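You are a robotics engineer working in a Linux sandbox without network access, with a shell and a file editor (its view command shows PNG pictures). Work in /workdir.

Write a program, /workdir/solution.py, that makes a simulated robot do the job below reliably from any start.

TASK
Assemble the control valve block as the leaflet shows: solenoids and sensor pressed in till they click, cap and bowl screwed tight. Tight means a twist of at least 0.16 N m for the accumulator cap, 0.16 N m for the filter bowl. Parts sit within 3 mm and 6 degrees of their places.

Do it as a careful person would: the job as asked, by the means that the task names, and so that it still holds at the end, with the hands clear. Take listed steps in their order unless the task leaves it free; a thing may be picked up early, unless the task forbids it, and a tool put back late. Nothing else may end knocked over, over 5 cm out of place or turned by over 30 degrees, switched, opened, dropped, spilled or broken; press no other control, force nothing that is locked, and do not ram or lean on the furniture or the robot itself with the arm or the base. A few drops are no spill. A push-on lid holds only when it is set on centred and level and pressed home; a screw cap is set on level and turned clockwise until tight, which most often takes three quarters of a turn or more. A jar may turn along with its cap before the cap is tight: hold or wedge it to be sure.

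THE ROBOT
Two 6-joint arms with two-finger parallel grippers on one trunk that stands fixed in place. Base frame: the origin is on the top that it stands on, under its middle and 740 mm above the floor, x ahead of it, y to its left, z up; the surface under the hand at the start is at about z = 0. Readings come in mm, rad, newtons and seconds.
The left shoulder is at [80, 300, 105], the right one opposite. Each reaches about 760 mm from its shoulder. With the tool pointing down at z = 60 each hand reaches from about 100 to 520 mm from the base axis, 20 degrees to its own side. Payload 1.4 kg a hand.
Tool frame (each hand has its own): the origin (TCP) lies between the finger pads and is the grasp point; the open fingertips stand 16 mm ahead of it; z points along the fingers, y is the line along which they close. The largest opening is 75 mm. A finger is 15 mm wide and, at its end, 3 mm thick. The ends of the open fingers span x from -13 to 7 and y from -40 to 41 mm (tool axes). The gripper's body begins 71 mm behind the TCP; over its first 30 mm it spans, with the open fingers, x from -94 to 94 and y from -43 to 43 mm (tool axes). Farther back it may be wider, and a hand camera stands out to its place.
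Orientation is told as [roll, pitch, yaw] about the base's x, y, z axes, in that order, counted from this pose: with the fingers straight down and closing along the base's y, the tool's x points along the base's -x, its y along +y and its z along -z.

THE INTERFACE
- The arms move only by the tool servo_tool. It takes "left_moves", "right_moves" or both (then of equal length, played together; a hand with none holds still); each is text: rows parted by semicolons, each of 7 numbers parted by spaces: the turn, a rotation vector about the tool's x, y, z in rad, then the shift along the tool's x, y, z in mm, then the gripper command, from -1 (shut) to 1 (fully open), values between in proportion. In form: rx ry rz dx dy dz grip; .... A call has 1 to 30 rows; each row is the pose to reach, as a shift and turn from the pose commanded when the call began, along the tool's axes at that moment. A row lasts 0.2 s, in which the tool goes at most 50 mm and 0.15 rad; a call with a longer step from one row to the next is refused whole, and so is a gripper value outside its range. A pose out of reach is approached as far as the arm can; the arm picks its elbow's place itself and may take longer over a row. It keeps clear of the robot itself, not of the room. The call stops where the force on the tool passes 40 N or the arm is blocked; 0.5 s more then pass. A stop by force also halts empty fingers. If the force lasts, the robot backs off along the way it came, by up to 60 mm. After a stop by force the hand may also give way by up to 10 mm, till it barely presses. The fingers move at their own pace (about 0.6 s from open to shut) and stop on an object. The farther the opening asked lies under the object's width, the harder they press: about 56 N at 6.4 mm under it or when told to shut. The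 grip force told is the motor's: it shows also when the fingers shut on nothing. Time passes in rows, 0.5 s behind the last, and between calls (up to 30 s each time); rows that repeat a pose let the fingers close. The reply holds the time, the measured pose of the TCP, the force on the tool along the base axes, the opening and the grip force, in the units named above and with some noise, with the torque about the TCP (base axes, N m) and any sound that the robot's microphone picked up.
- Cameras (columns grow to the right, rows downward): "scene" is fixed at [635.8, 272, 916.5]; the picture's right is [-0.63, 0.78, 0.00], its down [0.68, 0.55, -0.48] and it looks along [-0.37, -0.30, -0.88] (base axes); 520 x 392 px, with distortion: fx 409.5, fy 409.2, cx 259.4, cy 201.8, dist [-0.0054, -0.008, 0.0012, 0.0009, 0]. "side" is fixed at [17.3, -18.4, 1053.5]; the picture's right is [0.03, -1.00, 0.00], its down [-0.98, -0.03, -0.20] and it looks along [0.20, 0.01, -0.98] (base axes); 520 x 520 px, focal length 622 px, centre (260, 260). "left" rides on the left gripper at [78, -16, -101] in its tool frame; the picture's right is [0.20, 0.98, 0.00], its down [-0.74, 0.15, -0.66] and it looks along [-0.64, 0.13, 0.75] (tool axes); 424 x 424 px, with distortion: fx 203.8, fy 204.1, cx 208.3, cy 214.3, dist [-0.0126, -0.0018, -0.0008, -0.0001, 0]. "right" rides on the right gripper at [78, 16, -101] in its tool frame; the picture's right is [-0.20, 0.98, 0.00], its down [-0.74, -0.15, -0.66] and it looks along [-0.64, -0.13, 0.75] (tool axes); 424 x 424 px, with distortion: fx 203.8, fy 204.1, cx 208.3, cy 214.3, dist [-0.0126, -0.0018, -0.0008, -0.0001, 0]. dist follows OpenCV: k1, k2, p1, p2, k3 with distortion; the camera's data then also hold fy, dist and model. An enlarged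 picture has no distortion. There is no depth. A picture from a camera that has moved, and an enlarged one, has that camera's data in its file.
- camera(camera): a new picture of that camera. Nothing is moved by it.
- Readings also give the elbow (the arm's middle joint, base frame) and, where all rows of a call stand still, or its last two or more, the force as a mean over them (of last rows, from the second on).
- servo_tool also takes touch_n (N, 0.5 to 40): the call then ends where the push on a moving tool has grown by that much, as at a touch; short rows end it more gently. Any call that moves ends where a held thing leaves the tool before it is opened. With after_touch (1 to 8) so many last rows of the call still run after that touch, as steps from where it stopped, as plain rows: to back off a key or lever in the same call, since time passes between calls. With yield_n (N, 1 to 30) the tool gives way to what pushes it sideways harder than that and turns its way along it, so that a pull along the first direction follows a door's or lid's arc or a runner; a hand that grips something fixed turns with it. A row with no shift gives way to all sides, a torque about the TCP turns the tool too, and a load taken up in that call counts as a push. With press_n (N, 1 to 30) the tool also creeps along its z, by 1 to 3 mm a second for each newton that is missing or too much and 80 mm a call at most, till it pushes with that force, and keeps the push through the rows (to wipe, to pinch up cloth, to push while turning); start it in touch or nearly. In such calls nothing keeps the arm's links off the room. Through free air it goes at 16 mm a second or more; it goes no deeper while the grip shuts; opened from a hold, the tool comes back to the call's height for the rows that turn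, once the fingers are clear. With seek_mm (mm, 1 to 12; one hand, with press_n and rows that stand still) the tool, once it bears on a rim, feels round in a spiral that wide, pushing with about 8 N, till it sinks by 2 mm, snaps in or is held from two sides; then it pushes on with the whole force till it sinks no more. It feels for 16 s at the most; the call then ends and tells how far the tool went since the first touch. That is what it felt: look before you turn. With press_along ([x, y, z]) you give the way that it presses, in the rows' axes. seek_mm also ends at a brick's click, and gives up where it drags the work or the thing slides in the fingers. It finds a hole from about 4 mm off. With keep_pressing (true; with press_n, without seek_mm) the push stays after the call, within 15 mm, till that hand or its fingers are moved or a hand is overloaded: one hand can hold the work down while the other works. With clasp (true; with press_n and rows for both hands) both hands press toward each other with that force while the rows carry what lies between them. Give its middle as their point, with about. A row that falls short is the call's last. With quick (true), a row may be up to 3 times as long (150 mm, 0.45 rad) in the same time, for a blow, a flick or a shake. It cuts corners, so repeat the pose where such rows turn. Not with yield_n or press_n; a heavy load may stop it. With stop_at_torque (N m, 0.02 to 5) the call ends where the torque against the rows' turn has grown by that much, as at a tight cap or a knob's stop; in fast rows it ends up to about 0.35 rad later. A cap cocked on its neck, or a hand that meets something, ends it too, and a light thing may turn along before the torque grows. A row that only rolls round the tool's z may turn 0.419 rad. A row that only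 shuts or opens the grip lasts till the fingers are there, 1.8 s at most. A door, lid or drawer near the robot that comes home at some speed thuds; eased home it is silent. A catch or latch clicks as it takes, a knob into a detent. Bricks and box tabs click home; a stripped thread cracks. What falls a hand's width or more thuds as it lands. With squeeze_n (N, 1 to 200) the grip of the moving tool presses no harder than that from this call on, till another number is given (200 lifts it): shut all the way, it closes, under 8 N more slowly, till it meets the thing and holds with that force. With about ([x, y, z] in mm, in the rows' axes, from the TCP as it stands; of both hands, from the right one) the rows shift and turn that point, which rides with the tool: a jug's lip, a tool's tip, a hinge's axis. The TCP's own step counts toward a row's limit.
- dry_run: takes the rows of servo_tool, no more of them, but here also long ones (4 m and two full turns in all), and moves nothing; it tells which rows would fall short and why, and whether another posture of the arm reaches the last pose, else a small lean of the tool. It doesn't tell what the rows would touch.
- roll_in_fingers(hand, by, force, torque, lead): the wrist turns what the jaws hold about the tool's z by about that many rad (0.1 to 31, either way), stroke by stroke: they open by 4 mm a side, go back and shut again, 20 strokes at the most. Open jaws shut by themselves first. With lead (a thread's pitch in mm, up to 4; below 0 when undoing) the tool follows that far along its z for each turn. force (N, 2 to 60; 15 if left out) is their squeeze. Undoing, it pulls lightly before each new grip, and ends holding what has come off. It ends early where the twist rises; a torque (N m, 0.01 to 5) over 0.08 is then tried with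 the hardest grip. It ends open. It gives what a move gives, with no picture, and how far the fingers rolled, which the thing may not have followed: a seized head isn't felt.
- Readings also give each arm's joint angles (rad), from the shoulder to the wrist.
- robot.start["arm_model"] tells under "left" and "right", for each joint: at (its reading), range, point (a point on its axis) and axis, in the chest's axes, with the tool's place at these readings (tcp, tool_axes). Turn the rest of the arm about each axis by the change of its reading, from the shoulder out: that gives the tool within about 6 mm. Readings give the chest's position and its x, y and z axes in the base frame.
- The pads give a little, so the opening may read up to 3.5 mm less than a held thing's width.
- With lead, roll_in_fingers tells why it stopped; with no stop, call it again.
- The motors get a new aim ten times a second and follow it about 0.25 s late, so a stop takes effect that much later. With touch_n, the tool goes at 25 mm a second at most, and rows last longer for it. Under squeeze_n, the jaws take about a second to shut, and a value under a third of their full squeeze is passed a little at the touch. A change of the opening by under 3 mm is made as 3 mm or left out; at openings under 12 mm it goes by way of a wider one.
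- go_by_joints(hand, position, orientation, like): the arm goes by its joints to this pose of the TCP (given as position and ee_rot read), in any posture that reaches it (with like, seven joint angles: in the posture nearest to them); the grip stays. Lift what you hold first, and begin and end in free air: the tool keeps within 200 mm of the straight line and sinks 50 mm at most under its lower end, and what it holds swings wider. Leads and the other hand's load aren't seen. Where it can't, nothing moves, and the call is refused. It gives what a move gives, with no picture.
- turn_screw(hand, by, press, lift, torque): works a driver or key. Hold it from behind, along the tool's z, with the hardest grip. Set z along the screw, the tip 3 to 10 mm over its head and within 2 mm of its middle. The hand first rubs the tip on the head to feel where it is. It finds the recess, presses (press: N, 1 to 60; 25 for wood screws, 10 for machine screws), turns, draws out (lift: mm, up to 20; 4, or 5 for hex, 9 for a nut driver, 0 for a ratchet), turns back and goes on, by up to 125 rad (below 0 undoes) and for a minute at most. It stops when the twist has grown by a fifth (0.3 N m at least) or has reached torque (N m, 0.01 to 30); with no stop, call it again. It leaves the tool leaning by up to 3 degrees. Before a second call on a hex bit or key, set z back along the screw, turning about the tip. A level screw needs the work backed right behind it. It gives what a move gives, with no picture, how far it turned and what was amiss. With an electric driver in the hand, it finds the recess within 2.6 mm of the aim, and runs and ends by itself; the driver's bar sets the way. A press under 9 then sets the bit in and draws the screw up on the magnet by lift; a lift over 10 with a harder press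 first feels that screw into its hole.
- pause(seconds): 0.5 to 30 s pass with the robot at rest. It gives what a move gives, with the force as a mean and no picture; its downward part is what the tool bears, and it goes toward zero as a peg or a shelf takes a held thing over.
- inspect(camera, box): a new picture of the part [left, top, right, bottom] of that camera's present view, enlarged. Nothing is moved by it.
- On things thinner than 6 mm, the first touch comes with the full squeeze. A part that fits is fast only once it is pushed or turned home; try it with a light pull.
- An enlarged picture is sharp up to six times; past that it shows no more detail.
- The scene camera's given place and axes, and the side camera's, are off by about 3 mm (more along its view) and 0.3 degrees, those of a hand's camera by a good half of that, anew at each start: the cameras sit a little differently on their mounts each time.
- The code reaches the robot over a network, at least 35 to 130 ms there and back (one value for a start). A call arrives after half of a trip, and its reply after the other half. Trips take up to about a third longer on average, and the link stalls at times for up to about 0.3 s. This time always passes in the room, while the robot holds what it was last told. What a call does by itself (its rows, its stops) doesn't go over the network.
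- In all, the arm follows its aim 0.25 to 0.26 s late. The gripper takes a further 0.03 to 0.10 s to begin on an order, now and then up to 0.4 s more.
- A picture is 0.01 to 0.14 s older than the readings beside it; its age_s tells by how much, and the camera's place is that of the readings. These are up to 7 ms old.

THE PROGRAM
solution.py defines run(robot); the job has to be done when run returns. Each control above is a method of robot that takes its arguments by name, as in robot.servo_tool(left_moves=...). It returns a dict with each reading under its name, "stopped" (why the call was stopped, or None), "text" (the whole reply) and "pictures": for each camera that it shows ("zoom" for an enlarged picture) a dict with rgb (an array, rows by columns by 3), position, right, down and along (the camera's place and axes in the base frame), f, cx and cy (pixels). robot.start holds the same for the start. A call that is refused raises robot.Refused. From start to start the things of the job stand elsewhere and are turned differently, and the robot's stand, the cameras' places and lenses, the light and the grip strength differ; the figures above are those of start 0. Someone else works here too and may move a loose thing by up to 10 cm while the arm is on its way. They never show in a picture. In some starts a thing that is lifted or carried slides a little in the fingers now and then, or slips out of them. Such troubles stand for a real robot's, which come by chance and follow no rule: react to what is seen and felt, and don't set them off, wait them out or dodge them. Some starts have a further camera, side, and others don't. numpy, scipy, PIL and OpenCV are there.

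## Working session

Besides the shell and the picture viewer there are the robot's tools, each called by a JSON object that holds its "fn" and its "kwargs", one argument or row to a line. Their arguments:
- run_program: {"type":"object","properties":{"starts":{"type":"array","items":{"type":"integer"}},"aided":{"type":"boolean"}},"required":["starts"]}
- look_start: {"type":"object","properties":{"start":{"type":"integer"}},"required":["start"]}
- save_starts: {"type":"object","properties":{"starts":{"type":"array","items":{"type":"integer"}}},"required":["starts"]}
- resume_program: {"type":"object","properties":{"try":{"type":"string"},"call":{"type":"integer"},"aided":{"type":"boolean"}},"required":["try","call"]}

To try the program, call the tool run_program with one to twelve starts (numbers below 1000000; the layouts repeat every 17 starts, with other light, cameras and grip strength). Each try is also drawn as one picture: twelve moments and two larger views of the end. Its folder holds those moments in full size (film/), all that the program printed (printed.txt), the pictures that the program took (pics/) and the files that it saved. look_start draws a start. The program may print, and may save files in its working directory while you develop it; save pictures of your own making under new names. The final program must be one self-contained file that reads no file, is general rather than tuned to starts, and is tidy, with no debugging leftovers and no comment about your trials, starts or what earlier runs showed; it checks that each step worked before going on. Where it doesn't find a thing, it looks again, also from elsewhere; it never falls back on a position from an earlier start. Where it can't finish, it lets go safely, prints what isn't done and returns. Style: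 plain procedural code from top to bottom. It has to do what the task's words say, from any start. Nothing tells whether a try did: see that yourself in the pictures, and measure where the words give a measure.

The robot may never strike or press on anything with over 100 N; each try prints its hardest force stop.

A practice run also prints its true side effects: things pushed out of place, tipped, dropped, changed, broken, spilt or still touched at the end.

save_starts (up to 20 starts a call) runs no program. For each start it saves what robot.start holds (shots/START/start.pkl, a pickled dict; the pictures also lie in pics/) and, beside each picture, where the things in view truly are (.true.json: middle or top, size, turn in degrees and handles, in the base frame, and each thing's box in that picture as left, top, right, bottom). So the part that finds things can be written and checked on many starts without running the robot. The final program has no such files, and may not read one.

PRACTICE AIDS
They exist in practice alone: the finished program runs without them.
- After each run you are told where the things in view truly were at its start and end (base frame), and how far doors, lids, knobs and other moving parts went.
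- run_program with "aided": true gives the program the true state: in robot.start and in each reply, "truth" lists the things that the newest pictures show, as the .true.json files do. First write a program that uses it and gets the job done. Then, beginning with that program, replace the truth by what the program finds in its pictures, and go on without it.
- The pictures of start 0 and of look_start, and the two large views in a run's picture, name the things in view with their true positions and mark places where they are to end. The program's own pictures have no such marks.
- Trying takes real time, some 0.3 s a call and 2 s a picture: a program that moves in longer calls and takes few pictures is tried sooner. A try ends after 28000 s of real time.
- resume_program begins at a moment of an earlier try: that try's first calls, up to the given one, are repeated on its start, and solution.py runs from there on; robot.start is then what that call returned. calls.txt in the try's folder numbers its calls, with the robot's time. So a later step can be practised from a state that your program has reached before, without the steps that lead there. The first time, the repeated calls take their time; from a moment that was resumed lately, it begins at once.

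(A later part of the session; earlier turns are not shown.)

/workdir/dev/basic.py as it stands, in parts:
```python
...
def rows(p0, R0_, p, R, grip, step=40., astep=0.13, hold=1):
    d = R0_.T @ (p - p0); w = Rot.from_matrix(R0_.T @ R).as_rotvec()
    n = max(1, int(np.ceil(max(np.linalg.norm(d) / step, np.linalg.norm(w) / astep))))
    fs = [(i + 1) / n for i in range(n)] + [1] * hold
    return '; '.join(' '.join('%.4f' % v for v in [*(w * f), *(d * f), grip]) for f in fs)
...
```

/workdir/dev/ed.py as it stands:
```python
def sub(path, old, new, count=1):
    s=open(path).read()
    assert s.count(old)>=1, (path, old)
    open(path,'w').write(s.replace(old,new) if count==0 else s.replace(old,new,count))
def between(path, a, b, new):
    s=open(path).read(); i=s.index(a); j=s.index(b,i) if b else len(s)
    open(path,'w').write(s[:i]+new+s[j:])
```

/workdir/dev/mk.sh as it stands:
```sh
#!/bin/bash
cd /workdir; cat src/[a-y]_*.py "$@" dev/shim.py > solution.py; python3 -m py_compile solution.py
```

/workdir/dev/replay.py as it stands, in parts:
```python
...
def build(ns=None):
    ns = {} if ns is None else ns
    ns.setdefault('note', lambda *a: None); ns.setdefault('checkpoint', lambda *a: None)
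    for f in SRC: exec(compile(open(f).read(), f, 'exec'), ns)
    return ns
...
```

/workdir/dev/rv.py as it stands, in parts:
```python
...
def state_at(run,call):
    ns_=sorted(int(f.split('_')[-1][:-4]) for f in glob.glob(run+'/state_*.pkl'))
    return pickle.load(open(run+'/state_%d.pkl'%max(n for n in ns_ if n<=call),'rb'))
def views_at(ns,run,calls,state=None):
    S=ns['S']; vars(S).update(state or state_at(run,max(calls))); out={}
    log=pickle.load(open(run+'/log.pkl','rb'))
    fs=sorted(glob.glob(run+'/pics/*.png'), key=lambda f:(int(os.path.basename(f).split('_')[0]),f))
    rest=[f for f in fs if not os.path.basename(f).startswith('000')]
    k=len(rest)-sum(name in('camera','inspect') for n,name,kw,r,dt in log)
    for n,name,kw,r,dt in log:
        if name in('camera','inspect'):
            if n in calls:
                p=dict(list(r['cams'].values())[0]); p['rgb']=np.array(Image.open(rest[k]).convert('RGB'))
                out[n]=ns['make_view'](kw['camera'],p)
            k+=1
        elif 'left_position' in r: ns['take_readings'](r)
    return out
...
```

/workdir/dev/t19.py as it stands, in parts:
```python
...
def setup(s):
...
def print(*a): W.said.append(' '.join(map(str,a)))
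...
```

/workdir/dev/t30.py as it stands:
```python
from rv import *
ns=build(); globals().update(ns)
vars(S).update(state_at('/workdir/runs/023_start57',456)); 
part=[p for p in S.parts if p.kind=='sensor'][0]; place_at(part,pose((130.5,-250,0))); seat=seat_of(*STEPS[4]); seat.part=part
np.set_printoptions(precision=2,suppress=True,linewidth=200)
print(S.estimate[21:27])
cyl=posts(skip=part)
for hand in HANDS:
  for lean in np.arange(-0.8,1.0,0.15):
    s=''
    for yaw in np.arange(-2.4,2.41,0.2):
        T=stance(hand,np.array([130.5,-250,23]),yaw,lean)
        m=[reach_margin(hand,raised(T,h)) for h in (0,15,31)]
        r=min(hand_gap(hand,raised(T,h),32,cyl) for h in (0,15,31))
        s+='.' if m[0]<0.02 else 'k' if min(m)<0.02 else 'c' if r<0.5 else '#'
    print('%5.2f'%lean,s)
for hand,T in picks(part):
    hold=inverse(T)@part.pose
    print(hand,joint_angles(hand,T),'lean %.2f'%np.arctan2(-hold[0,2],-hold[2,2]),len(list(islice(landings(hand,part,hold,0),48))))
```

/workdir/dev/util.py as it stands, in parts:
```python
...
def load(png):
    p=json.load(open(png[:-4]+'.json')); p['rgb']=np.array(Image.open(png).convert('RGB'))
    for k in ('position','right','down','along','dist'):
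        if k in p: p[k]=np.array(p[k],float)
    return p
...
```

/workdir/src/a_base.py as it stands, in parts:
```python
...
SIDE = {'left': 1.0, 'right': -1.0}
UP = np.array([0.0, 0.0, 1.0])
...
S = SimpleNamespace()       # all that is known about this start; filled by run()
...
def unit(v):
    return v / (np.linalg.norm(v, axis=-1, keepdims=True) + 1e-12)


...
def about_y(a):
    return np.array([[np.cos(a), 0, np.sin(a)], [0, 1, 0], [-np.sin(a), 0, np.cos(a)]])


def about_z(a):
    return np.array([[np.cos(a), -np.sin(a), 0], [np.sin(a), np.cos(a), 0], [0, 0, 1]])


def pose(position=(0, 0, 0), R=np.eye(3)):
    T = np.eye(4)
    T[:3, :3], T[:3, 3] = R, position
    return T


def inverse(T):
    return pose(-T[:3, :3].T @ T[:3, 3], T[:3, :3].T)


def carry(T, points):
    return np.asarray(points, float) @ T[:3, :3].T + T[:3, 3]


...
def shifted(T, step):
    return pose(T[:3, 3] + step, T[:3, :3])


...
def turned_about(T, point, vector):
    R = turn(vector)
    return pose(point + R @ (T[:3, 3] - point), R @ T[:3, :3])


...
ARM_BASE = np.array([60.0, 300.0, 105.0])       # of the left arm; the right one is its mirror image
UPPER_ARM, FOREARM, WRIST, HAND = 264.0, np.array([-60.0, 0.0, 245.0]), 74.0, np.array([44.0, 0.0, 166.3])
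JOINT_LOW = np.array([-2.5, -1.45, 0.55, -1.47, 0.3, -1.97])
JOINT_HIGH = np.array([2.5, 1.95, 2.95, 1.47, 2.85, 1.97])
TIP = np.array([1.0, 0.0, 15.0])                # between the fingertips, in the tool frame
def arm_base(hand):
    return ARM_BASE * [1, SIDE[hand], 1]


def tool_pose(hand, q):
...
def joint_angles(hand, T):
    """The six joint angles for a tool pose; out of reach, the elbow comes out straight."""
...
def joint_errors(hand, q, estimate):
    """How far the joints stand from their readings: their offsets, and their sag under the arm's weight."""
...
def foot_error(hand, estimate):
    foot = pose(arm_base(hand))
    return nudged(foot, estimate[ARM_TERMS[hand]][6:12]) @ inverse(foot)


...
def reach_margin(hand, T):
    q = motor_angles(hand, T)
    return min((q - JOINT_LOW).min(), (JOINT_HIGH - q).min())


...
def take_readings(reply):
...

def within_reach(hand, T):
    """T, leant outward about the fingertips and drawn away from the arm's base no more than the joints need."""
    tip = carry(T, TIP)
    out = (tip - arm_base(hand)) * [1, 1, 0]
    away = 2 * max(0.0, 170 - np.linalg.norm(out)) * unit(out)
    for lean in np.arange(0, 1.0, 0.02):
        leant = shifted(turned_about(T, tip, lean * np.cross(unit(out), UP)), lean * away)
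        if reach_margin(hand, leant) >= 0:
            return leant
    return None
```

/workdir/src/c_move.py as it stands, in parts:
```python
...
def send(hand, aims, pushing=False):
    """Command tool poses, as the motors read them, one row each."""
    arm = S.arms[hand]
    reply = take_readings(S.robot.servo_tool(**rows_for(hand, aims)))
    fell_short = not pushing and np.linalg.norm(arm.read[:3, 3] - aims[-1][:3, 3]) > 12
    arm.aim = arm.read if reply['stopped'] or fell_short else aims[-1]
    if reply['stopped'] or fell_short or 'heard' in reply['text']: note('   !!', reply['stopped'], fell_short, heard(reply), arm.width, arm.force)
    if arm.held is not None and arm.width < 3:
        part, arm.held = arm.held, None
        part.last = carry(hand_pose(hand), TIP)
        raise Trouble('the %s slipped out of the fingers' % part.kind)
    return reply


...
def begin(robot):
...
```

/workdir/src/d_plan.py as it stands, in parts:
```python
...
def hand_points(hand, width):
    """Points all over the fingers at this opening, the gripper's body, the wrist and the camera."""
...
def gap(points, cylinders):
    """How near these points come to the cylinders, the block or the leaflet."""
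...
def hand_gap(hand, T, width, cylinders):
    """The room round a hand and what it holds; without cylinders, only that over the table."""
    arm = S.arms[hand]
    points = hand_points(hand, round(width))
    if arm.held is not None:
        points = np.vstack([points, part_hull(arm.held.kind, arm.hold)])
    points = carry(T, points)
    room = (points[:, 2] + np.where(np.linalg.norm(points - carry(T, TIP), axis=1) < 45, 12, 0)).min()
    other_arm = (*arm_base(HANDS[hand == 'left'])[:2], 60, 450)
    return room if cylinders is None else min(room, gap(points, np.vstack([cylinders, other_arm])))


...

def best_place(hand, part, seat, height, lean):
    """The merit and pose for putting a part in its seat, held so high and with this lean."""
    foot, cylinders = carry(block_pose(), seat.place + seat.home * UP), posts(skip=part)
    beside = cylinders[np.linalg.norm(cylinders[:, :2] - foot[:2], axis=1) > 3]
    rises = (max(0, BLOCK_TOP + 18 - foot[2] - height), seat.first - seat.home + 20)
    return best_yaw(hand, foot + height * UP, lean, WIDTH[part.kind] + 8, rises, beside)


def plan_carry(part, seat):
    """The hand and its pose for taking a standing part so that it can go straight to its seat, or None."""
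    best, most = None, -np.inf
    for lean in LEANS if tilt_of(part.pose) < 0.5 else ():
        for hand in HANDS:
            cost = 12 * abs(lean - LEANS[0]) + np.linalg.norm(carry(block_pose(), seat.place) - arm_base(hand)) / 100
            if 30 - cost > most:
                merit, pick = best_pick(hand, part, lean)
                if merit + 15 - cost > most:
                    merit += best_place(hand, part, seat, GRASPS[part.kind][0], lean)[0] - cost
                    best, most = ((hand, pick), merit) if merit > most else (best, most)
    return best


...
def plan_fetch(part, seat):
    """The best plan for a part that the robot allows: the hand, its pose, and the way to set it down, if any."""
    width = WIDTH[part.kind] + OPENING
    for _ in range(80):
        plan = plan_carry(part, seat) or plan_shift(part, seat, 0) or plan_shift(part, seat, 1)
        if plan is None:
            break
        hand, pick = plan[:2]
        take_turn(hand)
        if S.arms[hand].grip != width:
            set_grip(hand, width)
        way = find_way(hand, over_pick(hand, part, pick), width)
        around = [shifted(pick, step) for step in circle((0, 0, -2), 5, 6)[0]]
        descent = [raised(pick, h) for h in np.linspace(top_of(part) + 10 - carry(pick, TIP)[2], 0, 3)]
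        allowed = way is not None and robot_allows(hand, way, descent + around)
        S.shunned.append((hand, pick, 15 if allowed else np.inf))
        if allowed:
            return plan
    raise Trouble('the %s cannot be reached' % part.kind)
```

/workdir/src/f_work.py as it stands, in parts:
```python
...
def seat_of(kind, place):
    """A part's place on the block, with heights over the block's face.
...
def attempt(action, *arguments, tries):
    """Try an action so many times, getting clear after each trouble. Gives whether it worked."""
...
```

View /tmp/a.png

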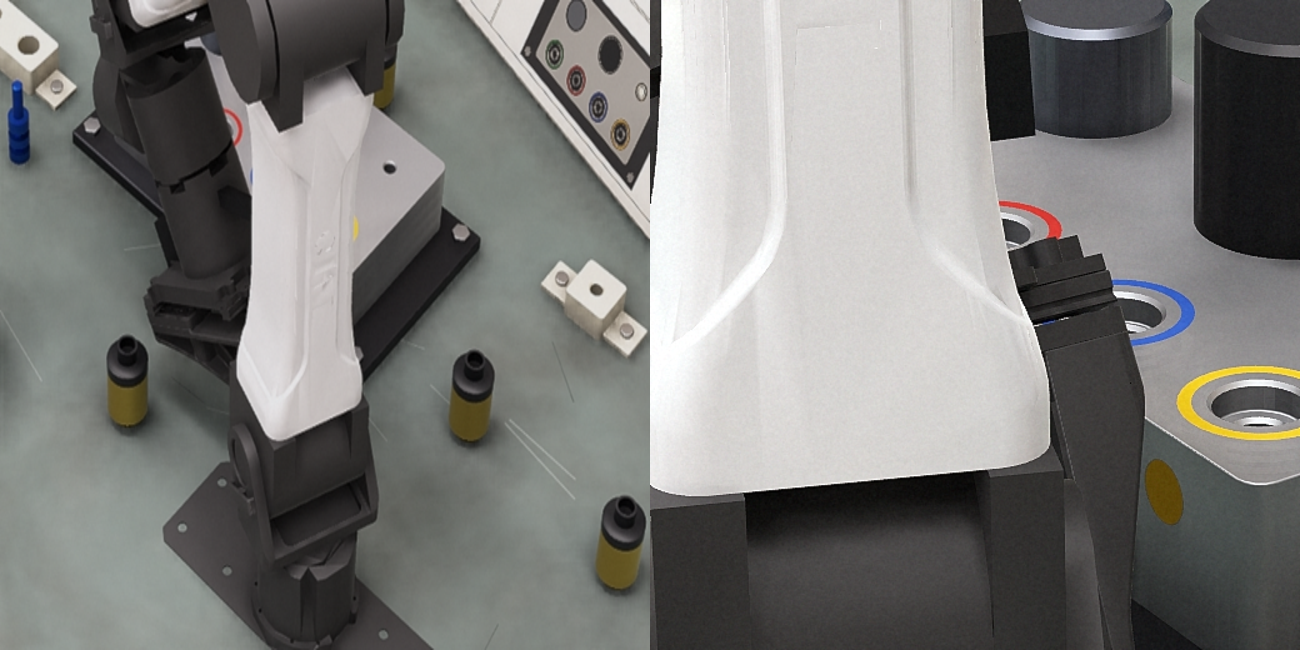

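```bash
cd /workdir && cat > dev/t32.py <<'E'
from rv import *
ns=build(); globals().update(ns)
np.set_printoptions(precision=2,suppress=True,linewidth=200)
def own(hand,read,width):
    q=joint_angles(hand,read); q=q+joint_errors(hand,q,S.estimate)
    T=tool_pose('left',q); P=hand_points('left',round(width)); W=carry(T,P)
    R=about_z(-q[0]); L=(W-ARM_BASE-R@[20,0,0])@(R@about_y(q[1]))
    g=np.max([abs(L[:,0])-32,abs(L[:,1])-38,-35-L[:,2],L[:,2]-300],0); i=g.argmin()
    return g[i],P[i],L[i],q
for run in sorted(glob.glob('/workdir/runs/0(19|20|23|26)*'.replace('0(19|20|23|26)','0[12][0369]_'))):
    if not any(k in run for k in ('019','020','023','026')): continue
    vars(S).update(state_at(run,9999)); rows=[]
    for n,name,kw,d,dt in pickle.load(open(run+'/log.pkl','rb')):
        if name=='servo_tool':
            take_readings(d); h='left' if 'left_moves' in kw else 'right'; a=S.arms[h]
            g=own(h,a.read,a.width); rows.append((g[0],n,g[1],g[2],g[3],a.force,a.torque))
    rows.sort(key=lambda r:r[0])
    for r in rows[:3 if rows[0][0]<15 else 1]: print(run[-11:],'%.1f'%r[0],*r[1:])
E
cd dev && python3 t32.py
```

```text
019_start18 -0.3 443 [101. -37. -87.] [ 31.72 -12.68 113.54] [ 0.32 -0.78  2.17  1.47  1.5  -0.2 ] [ 0.4 -1.   1.9] [ 0.01 -0.03  0.01]
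019_start18 -0.0 450 [  8. -44. -62.] [ 31.97   1.95 -33.63] [ 0.33 -0.66  2.58  1.18  1.19 -1.39] [ 0.7 -1.2  0.7] [ 0.02  0.   -0.01]
019_start18 0.2 454 [  8. -44. -62.] [ 30.26   1.71 -35.2 ] [ 0.32 -0.66  2.58  1.17  1.19 -1.4 ] [ 0.2 -0.4  0.6] [-0.04 -0.02  0.04]
019_start21 7.9 457 [101.   3. -87.] [ 29.25 -45.93 -40.22] [-0.23 -0.5   2.54  0.79  1.76  0.46] [0.5 0.5 0. ] [ 0.01  0.01 -0.01]
019_start21 8.0 454 [101.   3. -87.] [ 30.31 -46.   -37.26] [-0.23 -0.51  2.53  0.81  1.76  0.46] [-1.  -1.3 -0.9] [0.05 0.04 0.02]
019_start21 8.8 458 [101.   3. -87.] [ 28.94 -46.8  -40.54] [-0.23 -0.51  2.54  0.79  1.76  0.47] [ 0.1 -0.1 -0.7] [-0.02  0.03 -0.02]
019_start23 49.4 19 [101.   3. -87.] [ 81.36  -6.23 105.35] [-0.72 -0.26  1.94  1.37  1.58  0.07] [-0.6 -1.  -1.2] [-0.03 -0.03  0.01]
019_start28 -3.5 54 [ 55.4 -37.  -87. ] [ 28.43  34.5  -22.52] [-1.44 -0.73  2.56  1.13  1.12 -1.16] [ 0.2 -0.3 -0.7] [0.01 0.01 0.03]
019_start28 -1.8 55 [ 40.2 -37.  -87. ] [ 25.58  21.94 -33.19] [-1.44 -0.73  2.63  1.05  1.12 -1.16] [-1.5  0.6  0.8] [-0.03 -0.02  0.  ]
019_start28 -0.2 61 [  40.2  -37.  -104.5] [ 31.84  29.41 -21.88] [-1.43 -0.73  2.64  1.04  1.13 -1.15] [0.7 0.1 0.3] [-0.01  0.01  0.04]
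020_start19 7.9 64 [ 85.8   3.  -87. ] [ 38.14 -45.92 -42.18] [ 1.   -0.54  2.56  0.8   1.76  0.52] [-0.1  0.5  0.4] [ 0.02  0.   -0.02]
020_start19 8.3 61 [ 85.8   3.  -87. ] [ 40.33 -46.15 -41.  ] [ 1.   -0.54  2.55  0.81  1.76  0.52] [ 0.6 -0.9  0.8] [0.04 0.03 0.02]
020_start19 8.5 66 [ 85.8   3.  -87. ] [ 39.65 -46.5  -42.39] [ 1.   -0.53  2.55  0.8   1.76  0.53] [-1.5 -0.3  0. ] [0.01 0.   0.01]
020_start25 6.2 723 [  70.6    3.  -104.5] [ 38.24 -38.   -39.63] [ 0.34 -0.66  2.63  0.76  1.84  0.54] [-1.4  0.2  0.1] [-0.01  0.03 -0.04]
020_start25 6.3 726 [  70.6    3.  -104.5] [ 36.97 -38.11 -41.34] [ 0.34 -0.66  2.64  0.75  1.84  0.54] [ 0.1 -0.4 -0.1] [0.01 0.03 0.01]
020_start25 6.4 727 [  70.6    3.  -104.5] [ 37.12 -38.03 -41.36] [ 0.35 -0.66  2.64  0.75  1.84  0.54] [ 0.3  0.3 -0.6] [ 0.01 -0.03 -0.01]
020_start27 -2.5 741 [  70.6    3.  -104.5] [ 23.68 -35.51 -32.26] [-1.22 -0.76  2.66  0.82  1.85  0.53] [ 0.6 -0.3  1. ] [ 0.    0.02 -0.02]
020_start27 -1.4 745 [  70.6    3.  -104.5] [ 22.21 -36.19 -33.62] [-1.21 -0.76  2.66  0.82  1.86  0.54] [-1.3  0.5  1.6] [-0.04  0.04  0.02]
020_start27 -1.2 744 [  70.6    3.  -104.5] [ 22.46 -36.02 -33.79] [-1.21 -0.75  2.66  0.82  1.86  0.54] [-0.3  0.2  0.4] [ 0.02 -0.04 -0.01]
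020_start29 -1.0 116 [101. -37. -87.] [ 30.97 -16.72 113.18] [ 1.03 -0.79  2.18  1.47  1.5  -0.18] [-0.6  0.7 -1.4] [-0.02 -0.01 -0.01]
020_start29 -1.0 130 [101. -37. -87.] [ 31.04 -17.13 112.72] [ 1.05 -0.8   2.18  1.47  1.52 -0.16] [-0.6  0.2  0. ] [-0.01 -0.01  0.04]
020_start29 -0.7 60 [101. -37. -87.] [ 31.25 -17.18 113.79] [ 1.07 -0.8   2.17  1.48  1.51 -0.17] [-1.  -0.8  1.1] [-0.02 -0.03  0.01]
020_start30 0.8 732 [ 101.    3. -122.] [ 32.82 -34.4  -28.45] [ 1.38 -0.54  2.59  0.61  1.72  0.31] [-0.1 -0.8  0.6] [ 0.   -0.02  0.  ]
020_start30 1.6 733 [ 101.    3. -122.] [ 33.55 -35.08 -27.62] [ 1.38 -0.53  2.59  0.62  1.72  0.31] [0.6 0.7 0.3] [ 0.   -0.01  0.02]
020_start30 2.3 729 [ 101.    3. -122.] [ 34.3  -34.22 -25.92] [ 1.37 -0.54  2.58  0.63  1.71  0.31] [-0.6  0.2 -0.7] [-0.04  0.01 -0.01]
020_start32 2.5 730 [  70.6    3.  -104.5] [ 34.37 -39.79 -37.52] [ 1.34 -0.71  2.64  0.78  1.83  0.56] [ 0.2 -0.4  0. ] [-0.03 -0.02  0.01]
020_start32 3.7 734 [  70.6    3.  -104.5] [ 31.49 -39.25 -38.72] [ 1.33 -0.71  2.65  0.77  1.83  0.55] [-0.6  0.2  0.9] [-0.01 -0.03 -0.01]
020_start32 3.9 733 [  70.6    3.  -104.5] [ 31.46 -39.55 -38.89] [ 1.33 -0.72  2.65  0.77  1.83  0.55] [-0.1 -0.5  0.5] [-0.01  0.    0.  ]
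020_start33 6.0 492 [ 85.8   3.  -87. ] [ 33.45 -43.99 -25.48] [-1.17 -0.62  2.53  0.91  1.78  0.52] [ 0.6  0.6 -0.3] [-0.03  0.01  0.  ]
020_start33 6.4 493 [ 85.8   3.  -87. ] [ 33.51 -44.36 -25.45] [-1.18 -0.62  2.53  0.91  1.78  0.52] [ 0.5 -0.3  0.2] [ 0.03 -0.02  0.01]
020_start33 6.7 489 [ 85.8   3.  -87. ] [ 34.67 -44.74 -22.9 ] [-1.17 -0.62  2.52  0.93  1.78  0.52] [0.8 1.4 0.3] [-0.02  0.   -0.05]
020_start40 1.4 742 [ 85.8   3.  -87. ] [ 33.36 -34.78 -35.95] [ 1.42 -0.57  2.55  0.8   1.7   0.38] [-0.4 -1.   0.3] [-0.04  0.03 -0.04]
020_start40 2.0 741 [101.   3. -87.] [ 34.02 -38.09  -4.43] [ 1.41 -0.6   2.43  0.95  1.69  0.36] [-0.5  0.7 -0.1] [0.   0.05 0.  ]
020_start40 2.2 745 [ 85.8   3.  -87. ] [ 32.05 -35.21 -37.19] [ 1.42 -0.57  2.56  0.79  1.69  0.38] [ 0.9 -0.6 -0.3] [ 0.03  0.   -0.01]
023_start34 17.0 540 [101.   3. -87.] [ 49.   -32.25 -25.03] [ 0.15 -0.44  2.44  0.82  1.69  0.31] [-0.5 -0.1  0.7] [-0.02 -0.02  0.  ]
023_start37 5.3 246 [ 85.8   3.  -87. ] [ 33.73 -43.34 -39.02] [ 0.81 -0.55  2.56  0.81  1.74  0.48] [0.2 1.1 0.8] [-0.04  0.02 -0.01]
023_start37 5.6 244 [ 85.8   3.  -87. ] [ 35.46 -43.62 -36.62] [ 0.81 -0.56  2.55  0.83  1.74  0.49] [ 0.1 -0.5  0.9] [-0.03  0.01  0.  ]
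023_start37 5.8 245 [ 85.8   3.  -87. ] [ 33.45 -43.8  -38.87] [ 0.8  -0.55  2.56  0.81  1.73  0.48] [-0.2 -0.3  1.4] [ 0.    0.02 -0.01]
023_start39 7.6 93 [ 85.8   3.  -87. ] [ 35.9  -45.58 -27.11] [ 0.87 -0.6   2.53  0.89  1.75  0.51] [-0.1  0.2 -0.3] [ 0.02 -0.03 -0.02]
023_start39 8.7 98 [  70.6    3.  -104.5] [ 40.71 -40.7  -32.82] [ 0.87 -0.57  2.62  0.77  1.75  0.5 ] [-0.5 -0.7 -0.1] [-0.01 -0.03 -0.01]
023_start39 9.3 97 [  70.6    3.  -104.5] [ 41.33 -40.92 -33.23] [ 0.87 -0.56  2.62  0.77  1.75  0.5 ] [0.5 0.3 0.7] [-0.04  0.02 -0.03]
023_start41 -6.4 697 [-19.1  48.  -52. ] [ 25.56   6.61 -28.36] [ 1.02 -0.63  2.57  1.29  1.93  1.81] [ 1.   0.2 -0.2] [0.01 0.   0.  ]
023_start41 -5.6 694 [-41.43  42.91 -40.  ] [ 24.89  32.44 -28.83] [ 1.02 -0.63  2.56  1.3   1.93  1.81] [1.1 0.1 1.4] [-0.06  0.   -0.01]
023_start41 -0.8 698 [-19.1  41.  -52. ] [ 31.16   8.25 -32.46] [ 1.02 -0.63  2.57  1.29  1.93  1.81] [ 1.   0.  -0.1] [-0.01  0.02 -0.03]
023_start43 4.8 788 [  7.  48. -52.] [ 36.3   15.02 -39.83] [ 0.32 -0.55  2.55  1.08  1.62  0.62] [ 0.6 -0.9  1.1] [ 0.    0.02 -0.01]
023_start43 6.5 791 [  7.  48. -52.] [ 35.31  15.02 -41.52] [ 0.32 -0.55  2.56  1.07  1.62  0.62] [ 0.1  0.3 -0.2] [-0.01  0.01  0.  ]
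023_start43 8.6 792 [  7.  41. -52.] [ 38.77   9.23 -43.56] [ 0.32 -0.55  2.56  1.07  1.62  0.62] [-0.1 -0.1  0.6] [0.03 0.   0.02]
023_start46 -2.4 817 [  70.6    3.  -104.5] [ 25.23 -35.64 -31.3 ] [-0.8  -0.75  2.65  0.82  1.85  0.53] [ 1.1 -0.2  0. ] [0. 0. 0.]
023_start46 -2.1 816 [  70.6    3.  -104.5] [ 25.26 -35.93 -31.73] [-0.79 -0.75  2.65  0.82  1.86  0.53] [-0.3  0.1 -0.1] [-0.02  0.   -0.02]
023_start46 -2.1 813 [  70.6    3.  -104.5] [ 28.79 -35.95 -29.92] [-0.79 -0.75  2.63  0.83  1.85  0.53] [-0.3 -1.5  1.6] [ 0.    0.01 -0.01]
023_start48 1.9 784 [ 101.    3. -122.] [ 23.99 -39.93 -23.74] [ 0.14 -0.58  2.61  0.67  1.77  0.37] [-0.1  0.3  0.2] [-0.02  0.01  0.01]
023_start48 2.0 783 [ 101.    3. -122.] [ 24.12 -39.96 -23.44] [ 0.14 -0.57  2.61  0.67  1.76  0.37] [-0.2  0.   0. ] [ 0.   -0.02 -0.02]
023_start48 2.6 780 [ 101.    3. -122.] [ 24.8  -40.56 -21.72] [ 0.14 -0.58  2.6   0.68  1.76  0.37] [-0.2 -0.3  1.5] [ 0.    0.04 -0.03]
023_start57 44.1 48 [101.   3. -87.] [ 76.1   -8.36 128.78] [ 1.06 -0.18  1.88  1.48  1.54  0.06] [ 1.6 -1.4  1. ] [-0.05  0.   -0.02]
026_start57 -3.3 21 [ 101.   -37.  -104.5] [28.69 33.04 84.93] [ 1.08  0.08  2.33  1.26  1.78 -0.39] [ 3.3 11.5  8.5] [-1.67  0.62 -0.4 ]
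026_start57 -3.3 20 [ 101.   -37.  -104.5] [28.69 32.92 85.69] [ 1.08  0.09  2.33  1.26  1.78 -0.39] [1.  6.8 5.2] [-0.88  0.35 -0.17]
026_start57 -3.3 22 [ 101.   -37.  -104.5] [28.72 33.11 85.52] [ 1.08  0.08  2.33  1.26  1.78 -0.39] [1.1 6.  3.9] [-0.85  0.29 -0.2 ]
```

```bash
cd /workdir && PYTHONPATH=dev python3 - <<'E'
from ed import *
between('src/a_base.py','def within_reach',None,'''def upper_arm_gap(hand, T, points):
    """How near points that ride with the tool come to its own upper arm."""
    q = joint_angles(hand, inverse(foot_error(hand, S.estimate)) @ T)
    link = pose(ARM_BASE + about_z(-q[0]) @ [20.0, 0, 0], about_z(-q[0]) @ about_y(q[1]))
    x, y, z = carry(inverse(link), carry(tool_pose(hand, q), points) * [1, SIDE[hand], 1]).T
    return np.maximum(np.hypot(x, z - np.clip(z, 0, UPPER_ARM)) - 32, np.abs(y) - 38).min()


def within_reach(hand, T):
    """T, leant outward about the fingertips and drawn away from the arm's base no more than the arm needs; or None."""
    tip = carry(T, TIP)
    out = (tip - arm_base(hand)) * [1, 1, 0]
    near = max(0.0, 170 - np.linalg.norm(out))
    lean, away = 0.0, 0.0
    while lean < 1 and away < 100:
        leant = shifted(turned_about(T, tip, lean * np.cross(unit(out), UP)), (away + 2 * near * lean) * unit(out))
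        if reach_margin(hand, leant) < 0:
            lean += 0.02
        elif np.linalg.norm(out) < 260 and upper_arm_gap(hand, leant, hand_points(hand, 40)) < 7:
            away += 4
        else:
            return leant
    return None
''')
sub('src/d_plan.py','''    points = carry(T, points)
    room = (points''','''    own, points = upper_arm_gap(hand, T, points), carry(T, points)
    room = (points''')
sub('src/d_plan.py',"min(room, gap(points, np.vstack([cylinders, other_arm])))","min(room, own, gap(points, np.vstack([cylinders, other_arm])))")
E
cd dev && python3 t30.py | tail -5;  python3 t19.py 0 9 0 0 1 > /tmp/a.txt 2>&1 & cd /workdir/dev; python3 t19.py 9 17 0 0 1 > /tmp/b.txt 2>&1; wait; cut -c1-200 /tmp/a.txt /tmp/b.txt
```

```text
 0.70 .......kkkc..ckkk........
 0.85 .........................
right [ 0.19 -0.36  2.53  1.16  1.48  0.46] lean -0.20 48
right [ 0.37 -0.58  2.58  1.14  1.57  0.5 ] lean -0.00 48
right [-0.07 -0.19  2.51  1.18  1.38  0.48] lean -0.40 48
0 left 0 rows 2031 6s 
1 left 0 rows 2048 6s 
2 left 0 rows 1959 5s 
3 left 0 rows 2022 5s 
4 left 0 rows 2013 6s 
5 left 0 rows 2059 6s Trouble: the cap cannot be put in as it is held
6 left 0 rows 2128 6s 
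7 left 0 rows 1986 4s 
8 left 0 rows 2019 5s 
9 left 0 rows 1989 5s 
10 left 0 rows 2120 7s 
11 left 0 rows 1989 4s 
12 left 0 rows 2101 5s 
13 left 0 rows 2013 5s 
14 left 0 rows 2015 6s 
15 left 0 rows 1980 5s 
16 left 0 rows 1988 5s 
```

```bash
cd /workdir/dev && cat > t33.py <<'E'
from t19 import *
import t19
s=5; t19.rng=np.random.default_rng(1); setup(s)
_bp=t19.best_place
def bp(hand,part,seat,height,lean):
    r=_bp(hand,part,seat,height,lean)
    builtins.print(hand,seat.kind,'%.2f %.3f'%(height,lean),r[0],None if r[1] is None else joint_angles(hand,r[1]))
    return r
t19.best_place=bp
t19.note=lambda *a: builtins.print(*a) if a[0] in ('=====','TROUBLE') else None
for kind,place in STEPS[:2]:
    t19.attempt(t19.fit_part,seat_of(kind,place),tries=2)
E
python3 t33.py | cut -c1-200
```

```text
left piston 21.00 0.370 14.897980062604187 [ 0.56  0.05  1.96  0.76  1.57 -0.  ]
===== piston left [-0.56  0.18  1.99  0.6   1.57 -0.  ] []
left piston 22.00 0.370 14.897998573711217 [ 0.56  0.05  1.96  0.77  1.57 -0.  ]
left cap 10.00 0.370 14.897980062604187 [ 0.56  0.05  1.96  0.77  1.57 -0.  ]
right cap 10.00 0.370 14.897980062604187 [0.99 0.79 0.9  1.08 1.57 0.  ]
===== cap right [1.32 0.73 1.23 0.81 1.57 0.  ] []
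right cap 11.00 0.370 -inf None
TROUBLE the cap cannot be put in as it is held
left cap 10.00 0.370 14.897980062604187 [ 0.56  0.05  1.96  0.77  1.57 -0.  ]
===== cap left [ 1.34  0.29  1.9   0.58  1.57 -0.  ] []
left cap 11.00 0.370 14.89799915491626 [ 0.56  0.05  1.95  0.77  1.57 -0.  ]
```

```bash
cd /workdir && PYTHONPATH=dev python3 - <<'E'
from ed import *
sub('src/d_plan.py','''def best_place(hand, part, seat, height, lean):
    """The merit and pose for putting a part in its seat, held so high and with this lean."""''','''def best_place(hand, part, seat, height, lean, spare=0.0):
    """The merit and pose for putting a part in its seat, held so high and with this lean, with some reach to spare."""''')
sub('src/d_plan.py','seat.first - seat.home + 20)\n    return best_yaw','seat.first - seat.home + 20 + spare)\n    return best_yaw')
sub('src/d_plan.py','GRASPS[part.kind][0], lean)[0] - cost','GRASPS[part.kind][0], lean, 15)[0] - cost')
E
cd dev; python3 t19.py 0 9 0.5 0 1 > /tmp/a.txt 2>&1 & cd /workdir/dev; python3 t19.py 9 17 0.5 0 1 > /tmp/b.txt 2>&1; wait; cut -c1-300 /tmp/a.txt /tmp/b.txt
```

```text
0 left 0 rows 2038 5s 
1 left 0 rows 1992 7s 
2 left 0 rows 1968 4s 
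3 left 0 rows 1973 5s 
4 left 0 rows 2001 6s 
5 left 0 rows 1917 5s 
6 left 0 rows 2171 6s 
7 left 0 rows 2009 5s 
8 left 0 rows 1996 5s 
9 left 0 rows 1992 5s 
10 left 0 rows 2117 5s 
11 left 0 rows 1995 4s 
12 left 0 rows 2110 5s 
13 left 0 rows 2030 6s 
14 left 0 rows 2024 6s 
15 left 0 rows 1916 5s 
16 left 0 rows 1986 5s 
```

```bash
cd /workdir && PYTHONPATH=dev python3 - <<'E'
from ed import *
sub('src/a_base.py','0.55, -1.47, 0.3','0.55, -1.5, 0.3'); sub('src/a_base.py','2.95, 1.47, 2.85','2.95, 1.5, 2.85')
E
cat > dev/e12.py <<'E'

def run(robot):
    """planner against the real guard: parts put near the bases, no motion but parking"""
    begin(robot); attempt(survey, tries=1)
    rng = np.random.default_rng(3); S.parts = []; seats = [seat_of(k, p) for k, p in STEPS]
    spots = [(130, -250, 4), (100, 188, 0)]
    for r in (70, 85, 100, 120):
        for a in (-0.7, -0.3, 0.2, 0.7):
            spots.append((60 + r * np.cos(a), -300 + r * np.sin(a), rng.integers(10)))
    spots += [(60 + r * np.cos(a), -300 + r * np.sin(a), rng.integers(10)) for r in (120, 135) for a in (-1.6, -1.2, 1.2, 1.6)]
    for x, y, i in spots:
        seat = seats[i]; part = SimpleNamespace(kind=seat.kind, pose=pose((x, y, 0)), last=np.array([x, y, 20.]), fitted=False)
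        S.parts = [part]; seat.part = part; S.shunned = []; t = _tm.time()
        try:
            plan = plan_fetch(part, seat); r = '%s %s %d' % (plan[0], joint_angles(*plan[:2]), len(plan))
        except Trouble as e: r = 'FAILED'
        print(seat.kind, round(x), round(y), round(np.hypot(x - 60, abs(y) - 300)), len(S.shunned), r, '%.0fs' % (_tm.time() - t))
E
dev/mk.sh dev/e12.py
```

```text
(no output)
```

{"fn": "run_program", "kwargs": {
  "starts": [57]
}}

```text
start 57: the program ran to its end; ended at 441 s after 615 calls; force stops 0; side effects: none; picture: runs/028_start57/film.png
truly, at the start (base frame, mm): green valve spool middle [373.0, -29.0, 28.0], turned 106.0 degrees; red valve spool middle [210.0, 225.0, 32.0], turned -90.0 degrees; blue valve spool middle [154.0, 59.0, 28.0], turned 123.0 degrees; yellow valve spool middle [210.0, 185.0, 32.0], turned -90.0 degrees; accumulator piston middle [382.0, -189.0, 17.0], turned -16.0 degrees; filter cartridge middle [356.0, 70.0, 23.0], turned 48.0 degrees; shift solenoid middle [213.0, -439.0, 27.0], turned 33.0 degrees; shift solenoid middle [372.0, -107.0, 27.0], turned 106.0 degrees; shift solenoid middle [70.0, -131.0, 27.0], turned 172.0 degrees; shift solenoid middle [223.0, -310.0, 27.0], turned -68.0 degrees; accumulator cap middle [92.0, 79.0, 14.0], turned -29.0 degrees; filter bowl middle [350.0, 185.0, 26.0], turned -160.0 degrees; leaflet middle [563.0, -163.0, 133.0], turned -105.0 degrees; small seal box middle [585.0, -520.0, 24.0], turned -92.0 degrees; small seal bin middle [603.0, -520.0, 38.0], turned -91.0 degrees; small plug box middle [585.0, -650.0, 24.0], turned -90.0 degrees
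truly, at the end (base frame, mm): green valve spool middle [373.0, -29.0, 28.0], turned 106.0 degrees; red valve spool middle [210.0, 225.0, 32.0], turned -90.0 degrees; blue valve spool middle [154.0, 59.0, 28.0], turned 123.0 degrees; yellow valve spool middle [210.0, 185.0, 32.0], turned -90.0 degrees; accumulator piston middle [382.0, -189.0, 17.0], turned -16.0 degrees; filter cartridge middle [356.0, 70.0, 23.0], turned 48.0 degrees; shift solenoid middle [213.0, -439.0, 27.0], turned 33.0 degrees; shift solenoid middle [372.0, -107.0, 27.0], turned 106.0 degrees; shift solenoid middle [70.0, -131.0, 27.0], turned 172.0 degrees; shift solenoid middle [223.0, -310.0, 27.0], turned -68.0 degrees; accumulator cap middle [92.0, 79.0, 14.0], turned -29.0 degrees; filter bowl middle [350.0, 185.0, 26.0], turned -160.0 degrees; pressure sensor middle [127.0, -250.0, 22.0], turned 3.0 degrees; small seal box middle [585.0, -520.0, 24.0], turned -92.0 degrees; small seal bin middle [603.0, -520.0, 38.0], turned -91.0 degrees; small plug box middle [585.0, -650.0, 24.0], turned -90.0 degrees
sensor 130 -250 86 5 right [ 0.02 -0.16  2.48  1.18  1.4   0.42] 4 34s
piston 100 188 119 2 right [ 1.44  0.49  1.65  0.41  1.37 -0.29] 2 8s
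yellow 114 -345 70 1 FAILED 3s
piston 127 -321 70 1 right [-0.51  0.24  2.33  1.27  1.51  0.07] 4 3s
cap 129 -286 70 1 right [-0.01  0.28  2.34  1.22  1.51  0.07] 4 3s
cartridge 114 -255 70 0 FAILED 1s
cap 125 -355 85 4 right [-0.51  0.32  2.28  1.24  1.64 -0.08] 4 6s
yellow 141 -325 85 2 right [-0.59 -0.35  2.45  1.22  1.51  0.3 ] 2 3s
yellow 143 -283 85 2 right [-0.09 -0.35  2.45  1.22  1.51  0.3 ] 2 2s
green 125 -245 85 5 right [ 0.1  -0.19  2.44  1.25  1.4   0.41] 4 9s
piston 136 -364 100 10 right [-0.97 -0.25  2.46  1.12  1.51  0.33] 2 11s
piston 156 -330 100 1 right [-0.7  -0.3   2.5   1.12  1.47  0.49] 2 1s
bowl 158 -280 100 2 right [-0.2  -0.05  2.39  1.18  1.44  0.33] 4 4s
sensor 136 -236 100 1 right [ 0.47 -0.51  2.55  1.1   1.57  0.52] 2 2s
red 152 -377 120 1 right [-0.69 -0.68  2.54  1.1   1.74  0.74] 2 2s
sensor 175 -335 120 1 right [-0.29 -0.68  2.6   1.03  1.74  0.74] 2 3s
cartridge 178 -276 120 1 right [ 0.   -0.62  2.58  1.17  1.2  -1.55] 2 1s
cap 152 -223 120 1 right [ 0.71 -0.67  2.65  0.98  1.74  0.74] 2 2s
red 56 -420 120 60 FAILED 65s
blue 103 -412 120 58 right [-0.98  0.03  2.24  1.26  1.66 -0.22] 4 56s
piston 103 -188 120 39 right [ 0.9  -0.19  2.42  1.1   1.48  0.45] 2 56s
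cap 56 -180 120 80 FAILED 157s
sensor 56 -435 135 80 FAILED 82s
bowl 109 -426 135 31 right [-1.2   0.14  2.19  1.21  1.57  0.  ] 4 26s
yellow 109 -174 135 1 right [ 1.05 -0.67  2.54  1.08  1.25 -1.02] 2 1s
green 56 -165 135 80 FAILED 106s
```

```bash
cd /workdir && PYTHONPATH=dev python3 - <<'E'
from ed import *
sub('src/d_plan.py','for _ in range(80):','for _ in range(250):')
E
cat > solution.py <<'E'
import numpy as np
from PIL import Image
def run(robot):
    t = [t for t in robot.start['truth'] if t['name'] == 'leaflet'] if isinstance(robot.start['truth'], list) else None
    print(t)
    for c in robot.start['pictures']:
        p = robot.start['pictures'][c]
        X = np.array(t[0]['centre'] if t else [600., -100, 133]) - p['position']
        d = X @ p['along']
        if d < 0 or c in ('left', 'right'): continue
        u = p['cx'] + p['f'] * X @ p['right'] / d; v = p['cy'] + p['f'] * X @ p['down'] / d; h = 250 * p['f'] / d
        print(c, u, v, h)
        try:
            z = robot.inspect(camera=c, box=[int(max(0, u - h)), int(max(0, v - h)), int(u + h), int(v + h)])['pictures']['zoom']
            Image.fromarray(z['rgb']).save('my_%s.png' % c)
        except Exception as e: print(e)
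E
ls runs/00[0-3]*/ | head -40; ls *.png dev/*.png 2>/dev/null | head
```

```text
runs/002_start0/:
b2.png
block.png
calls.txt
film
film.png
l1.png
l2.png
l3.png
l4.png
pics
printed.txt
r1.png
rack.png
solution.py

runs/003_start1/:
calls.txt
film
film.png
l1.png
l2.png
l3.png
l4.png
l5.png
l6.png
pics
printed.txt
solution.py
```

```bash
cd /workdir && dev/mk.sh && python3 -c "
from PIL import Image
import glob
fs=['runs/002_start0/l%d.png'%i for i in (1,2,3,4)]
o=Image.new('RGB',(1400,1400))
for i,f in enumerate(fs): o.paste(Image.open(f).resize((700,700)),(700*(i%2),700*(i//2)))
o.save('/tmp/a.png')"
```

```text
(no output)
```

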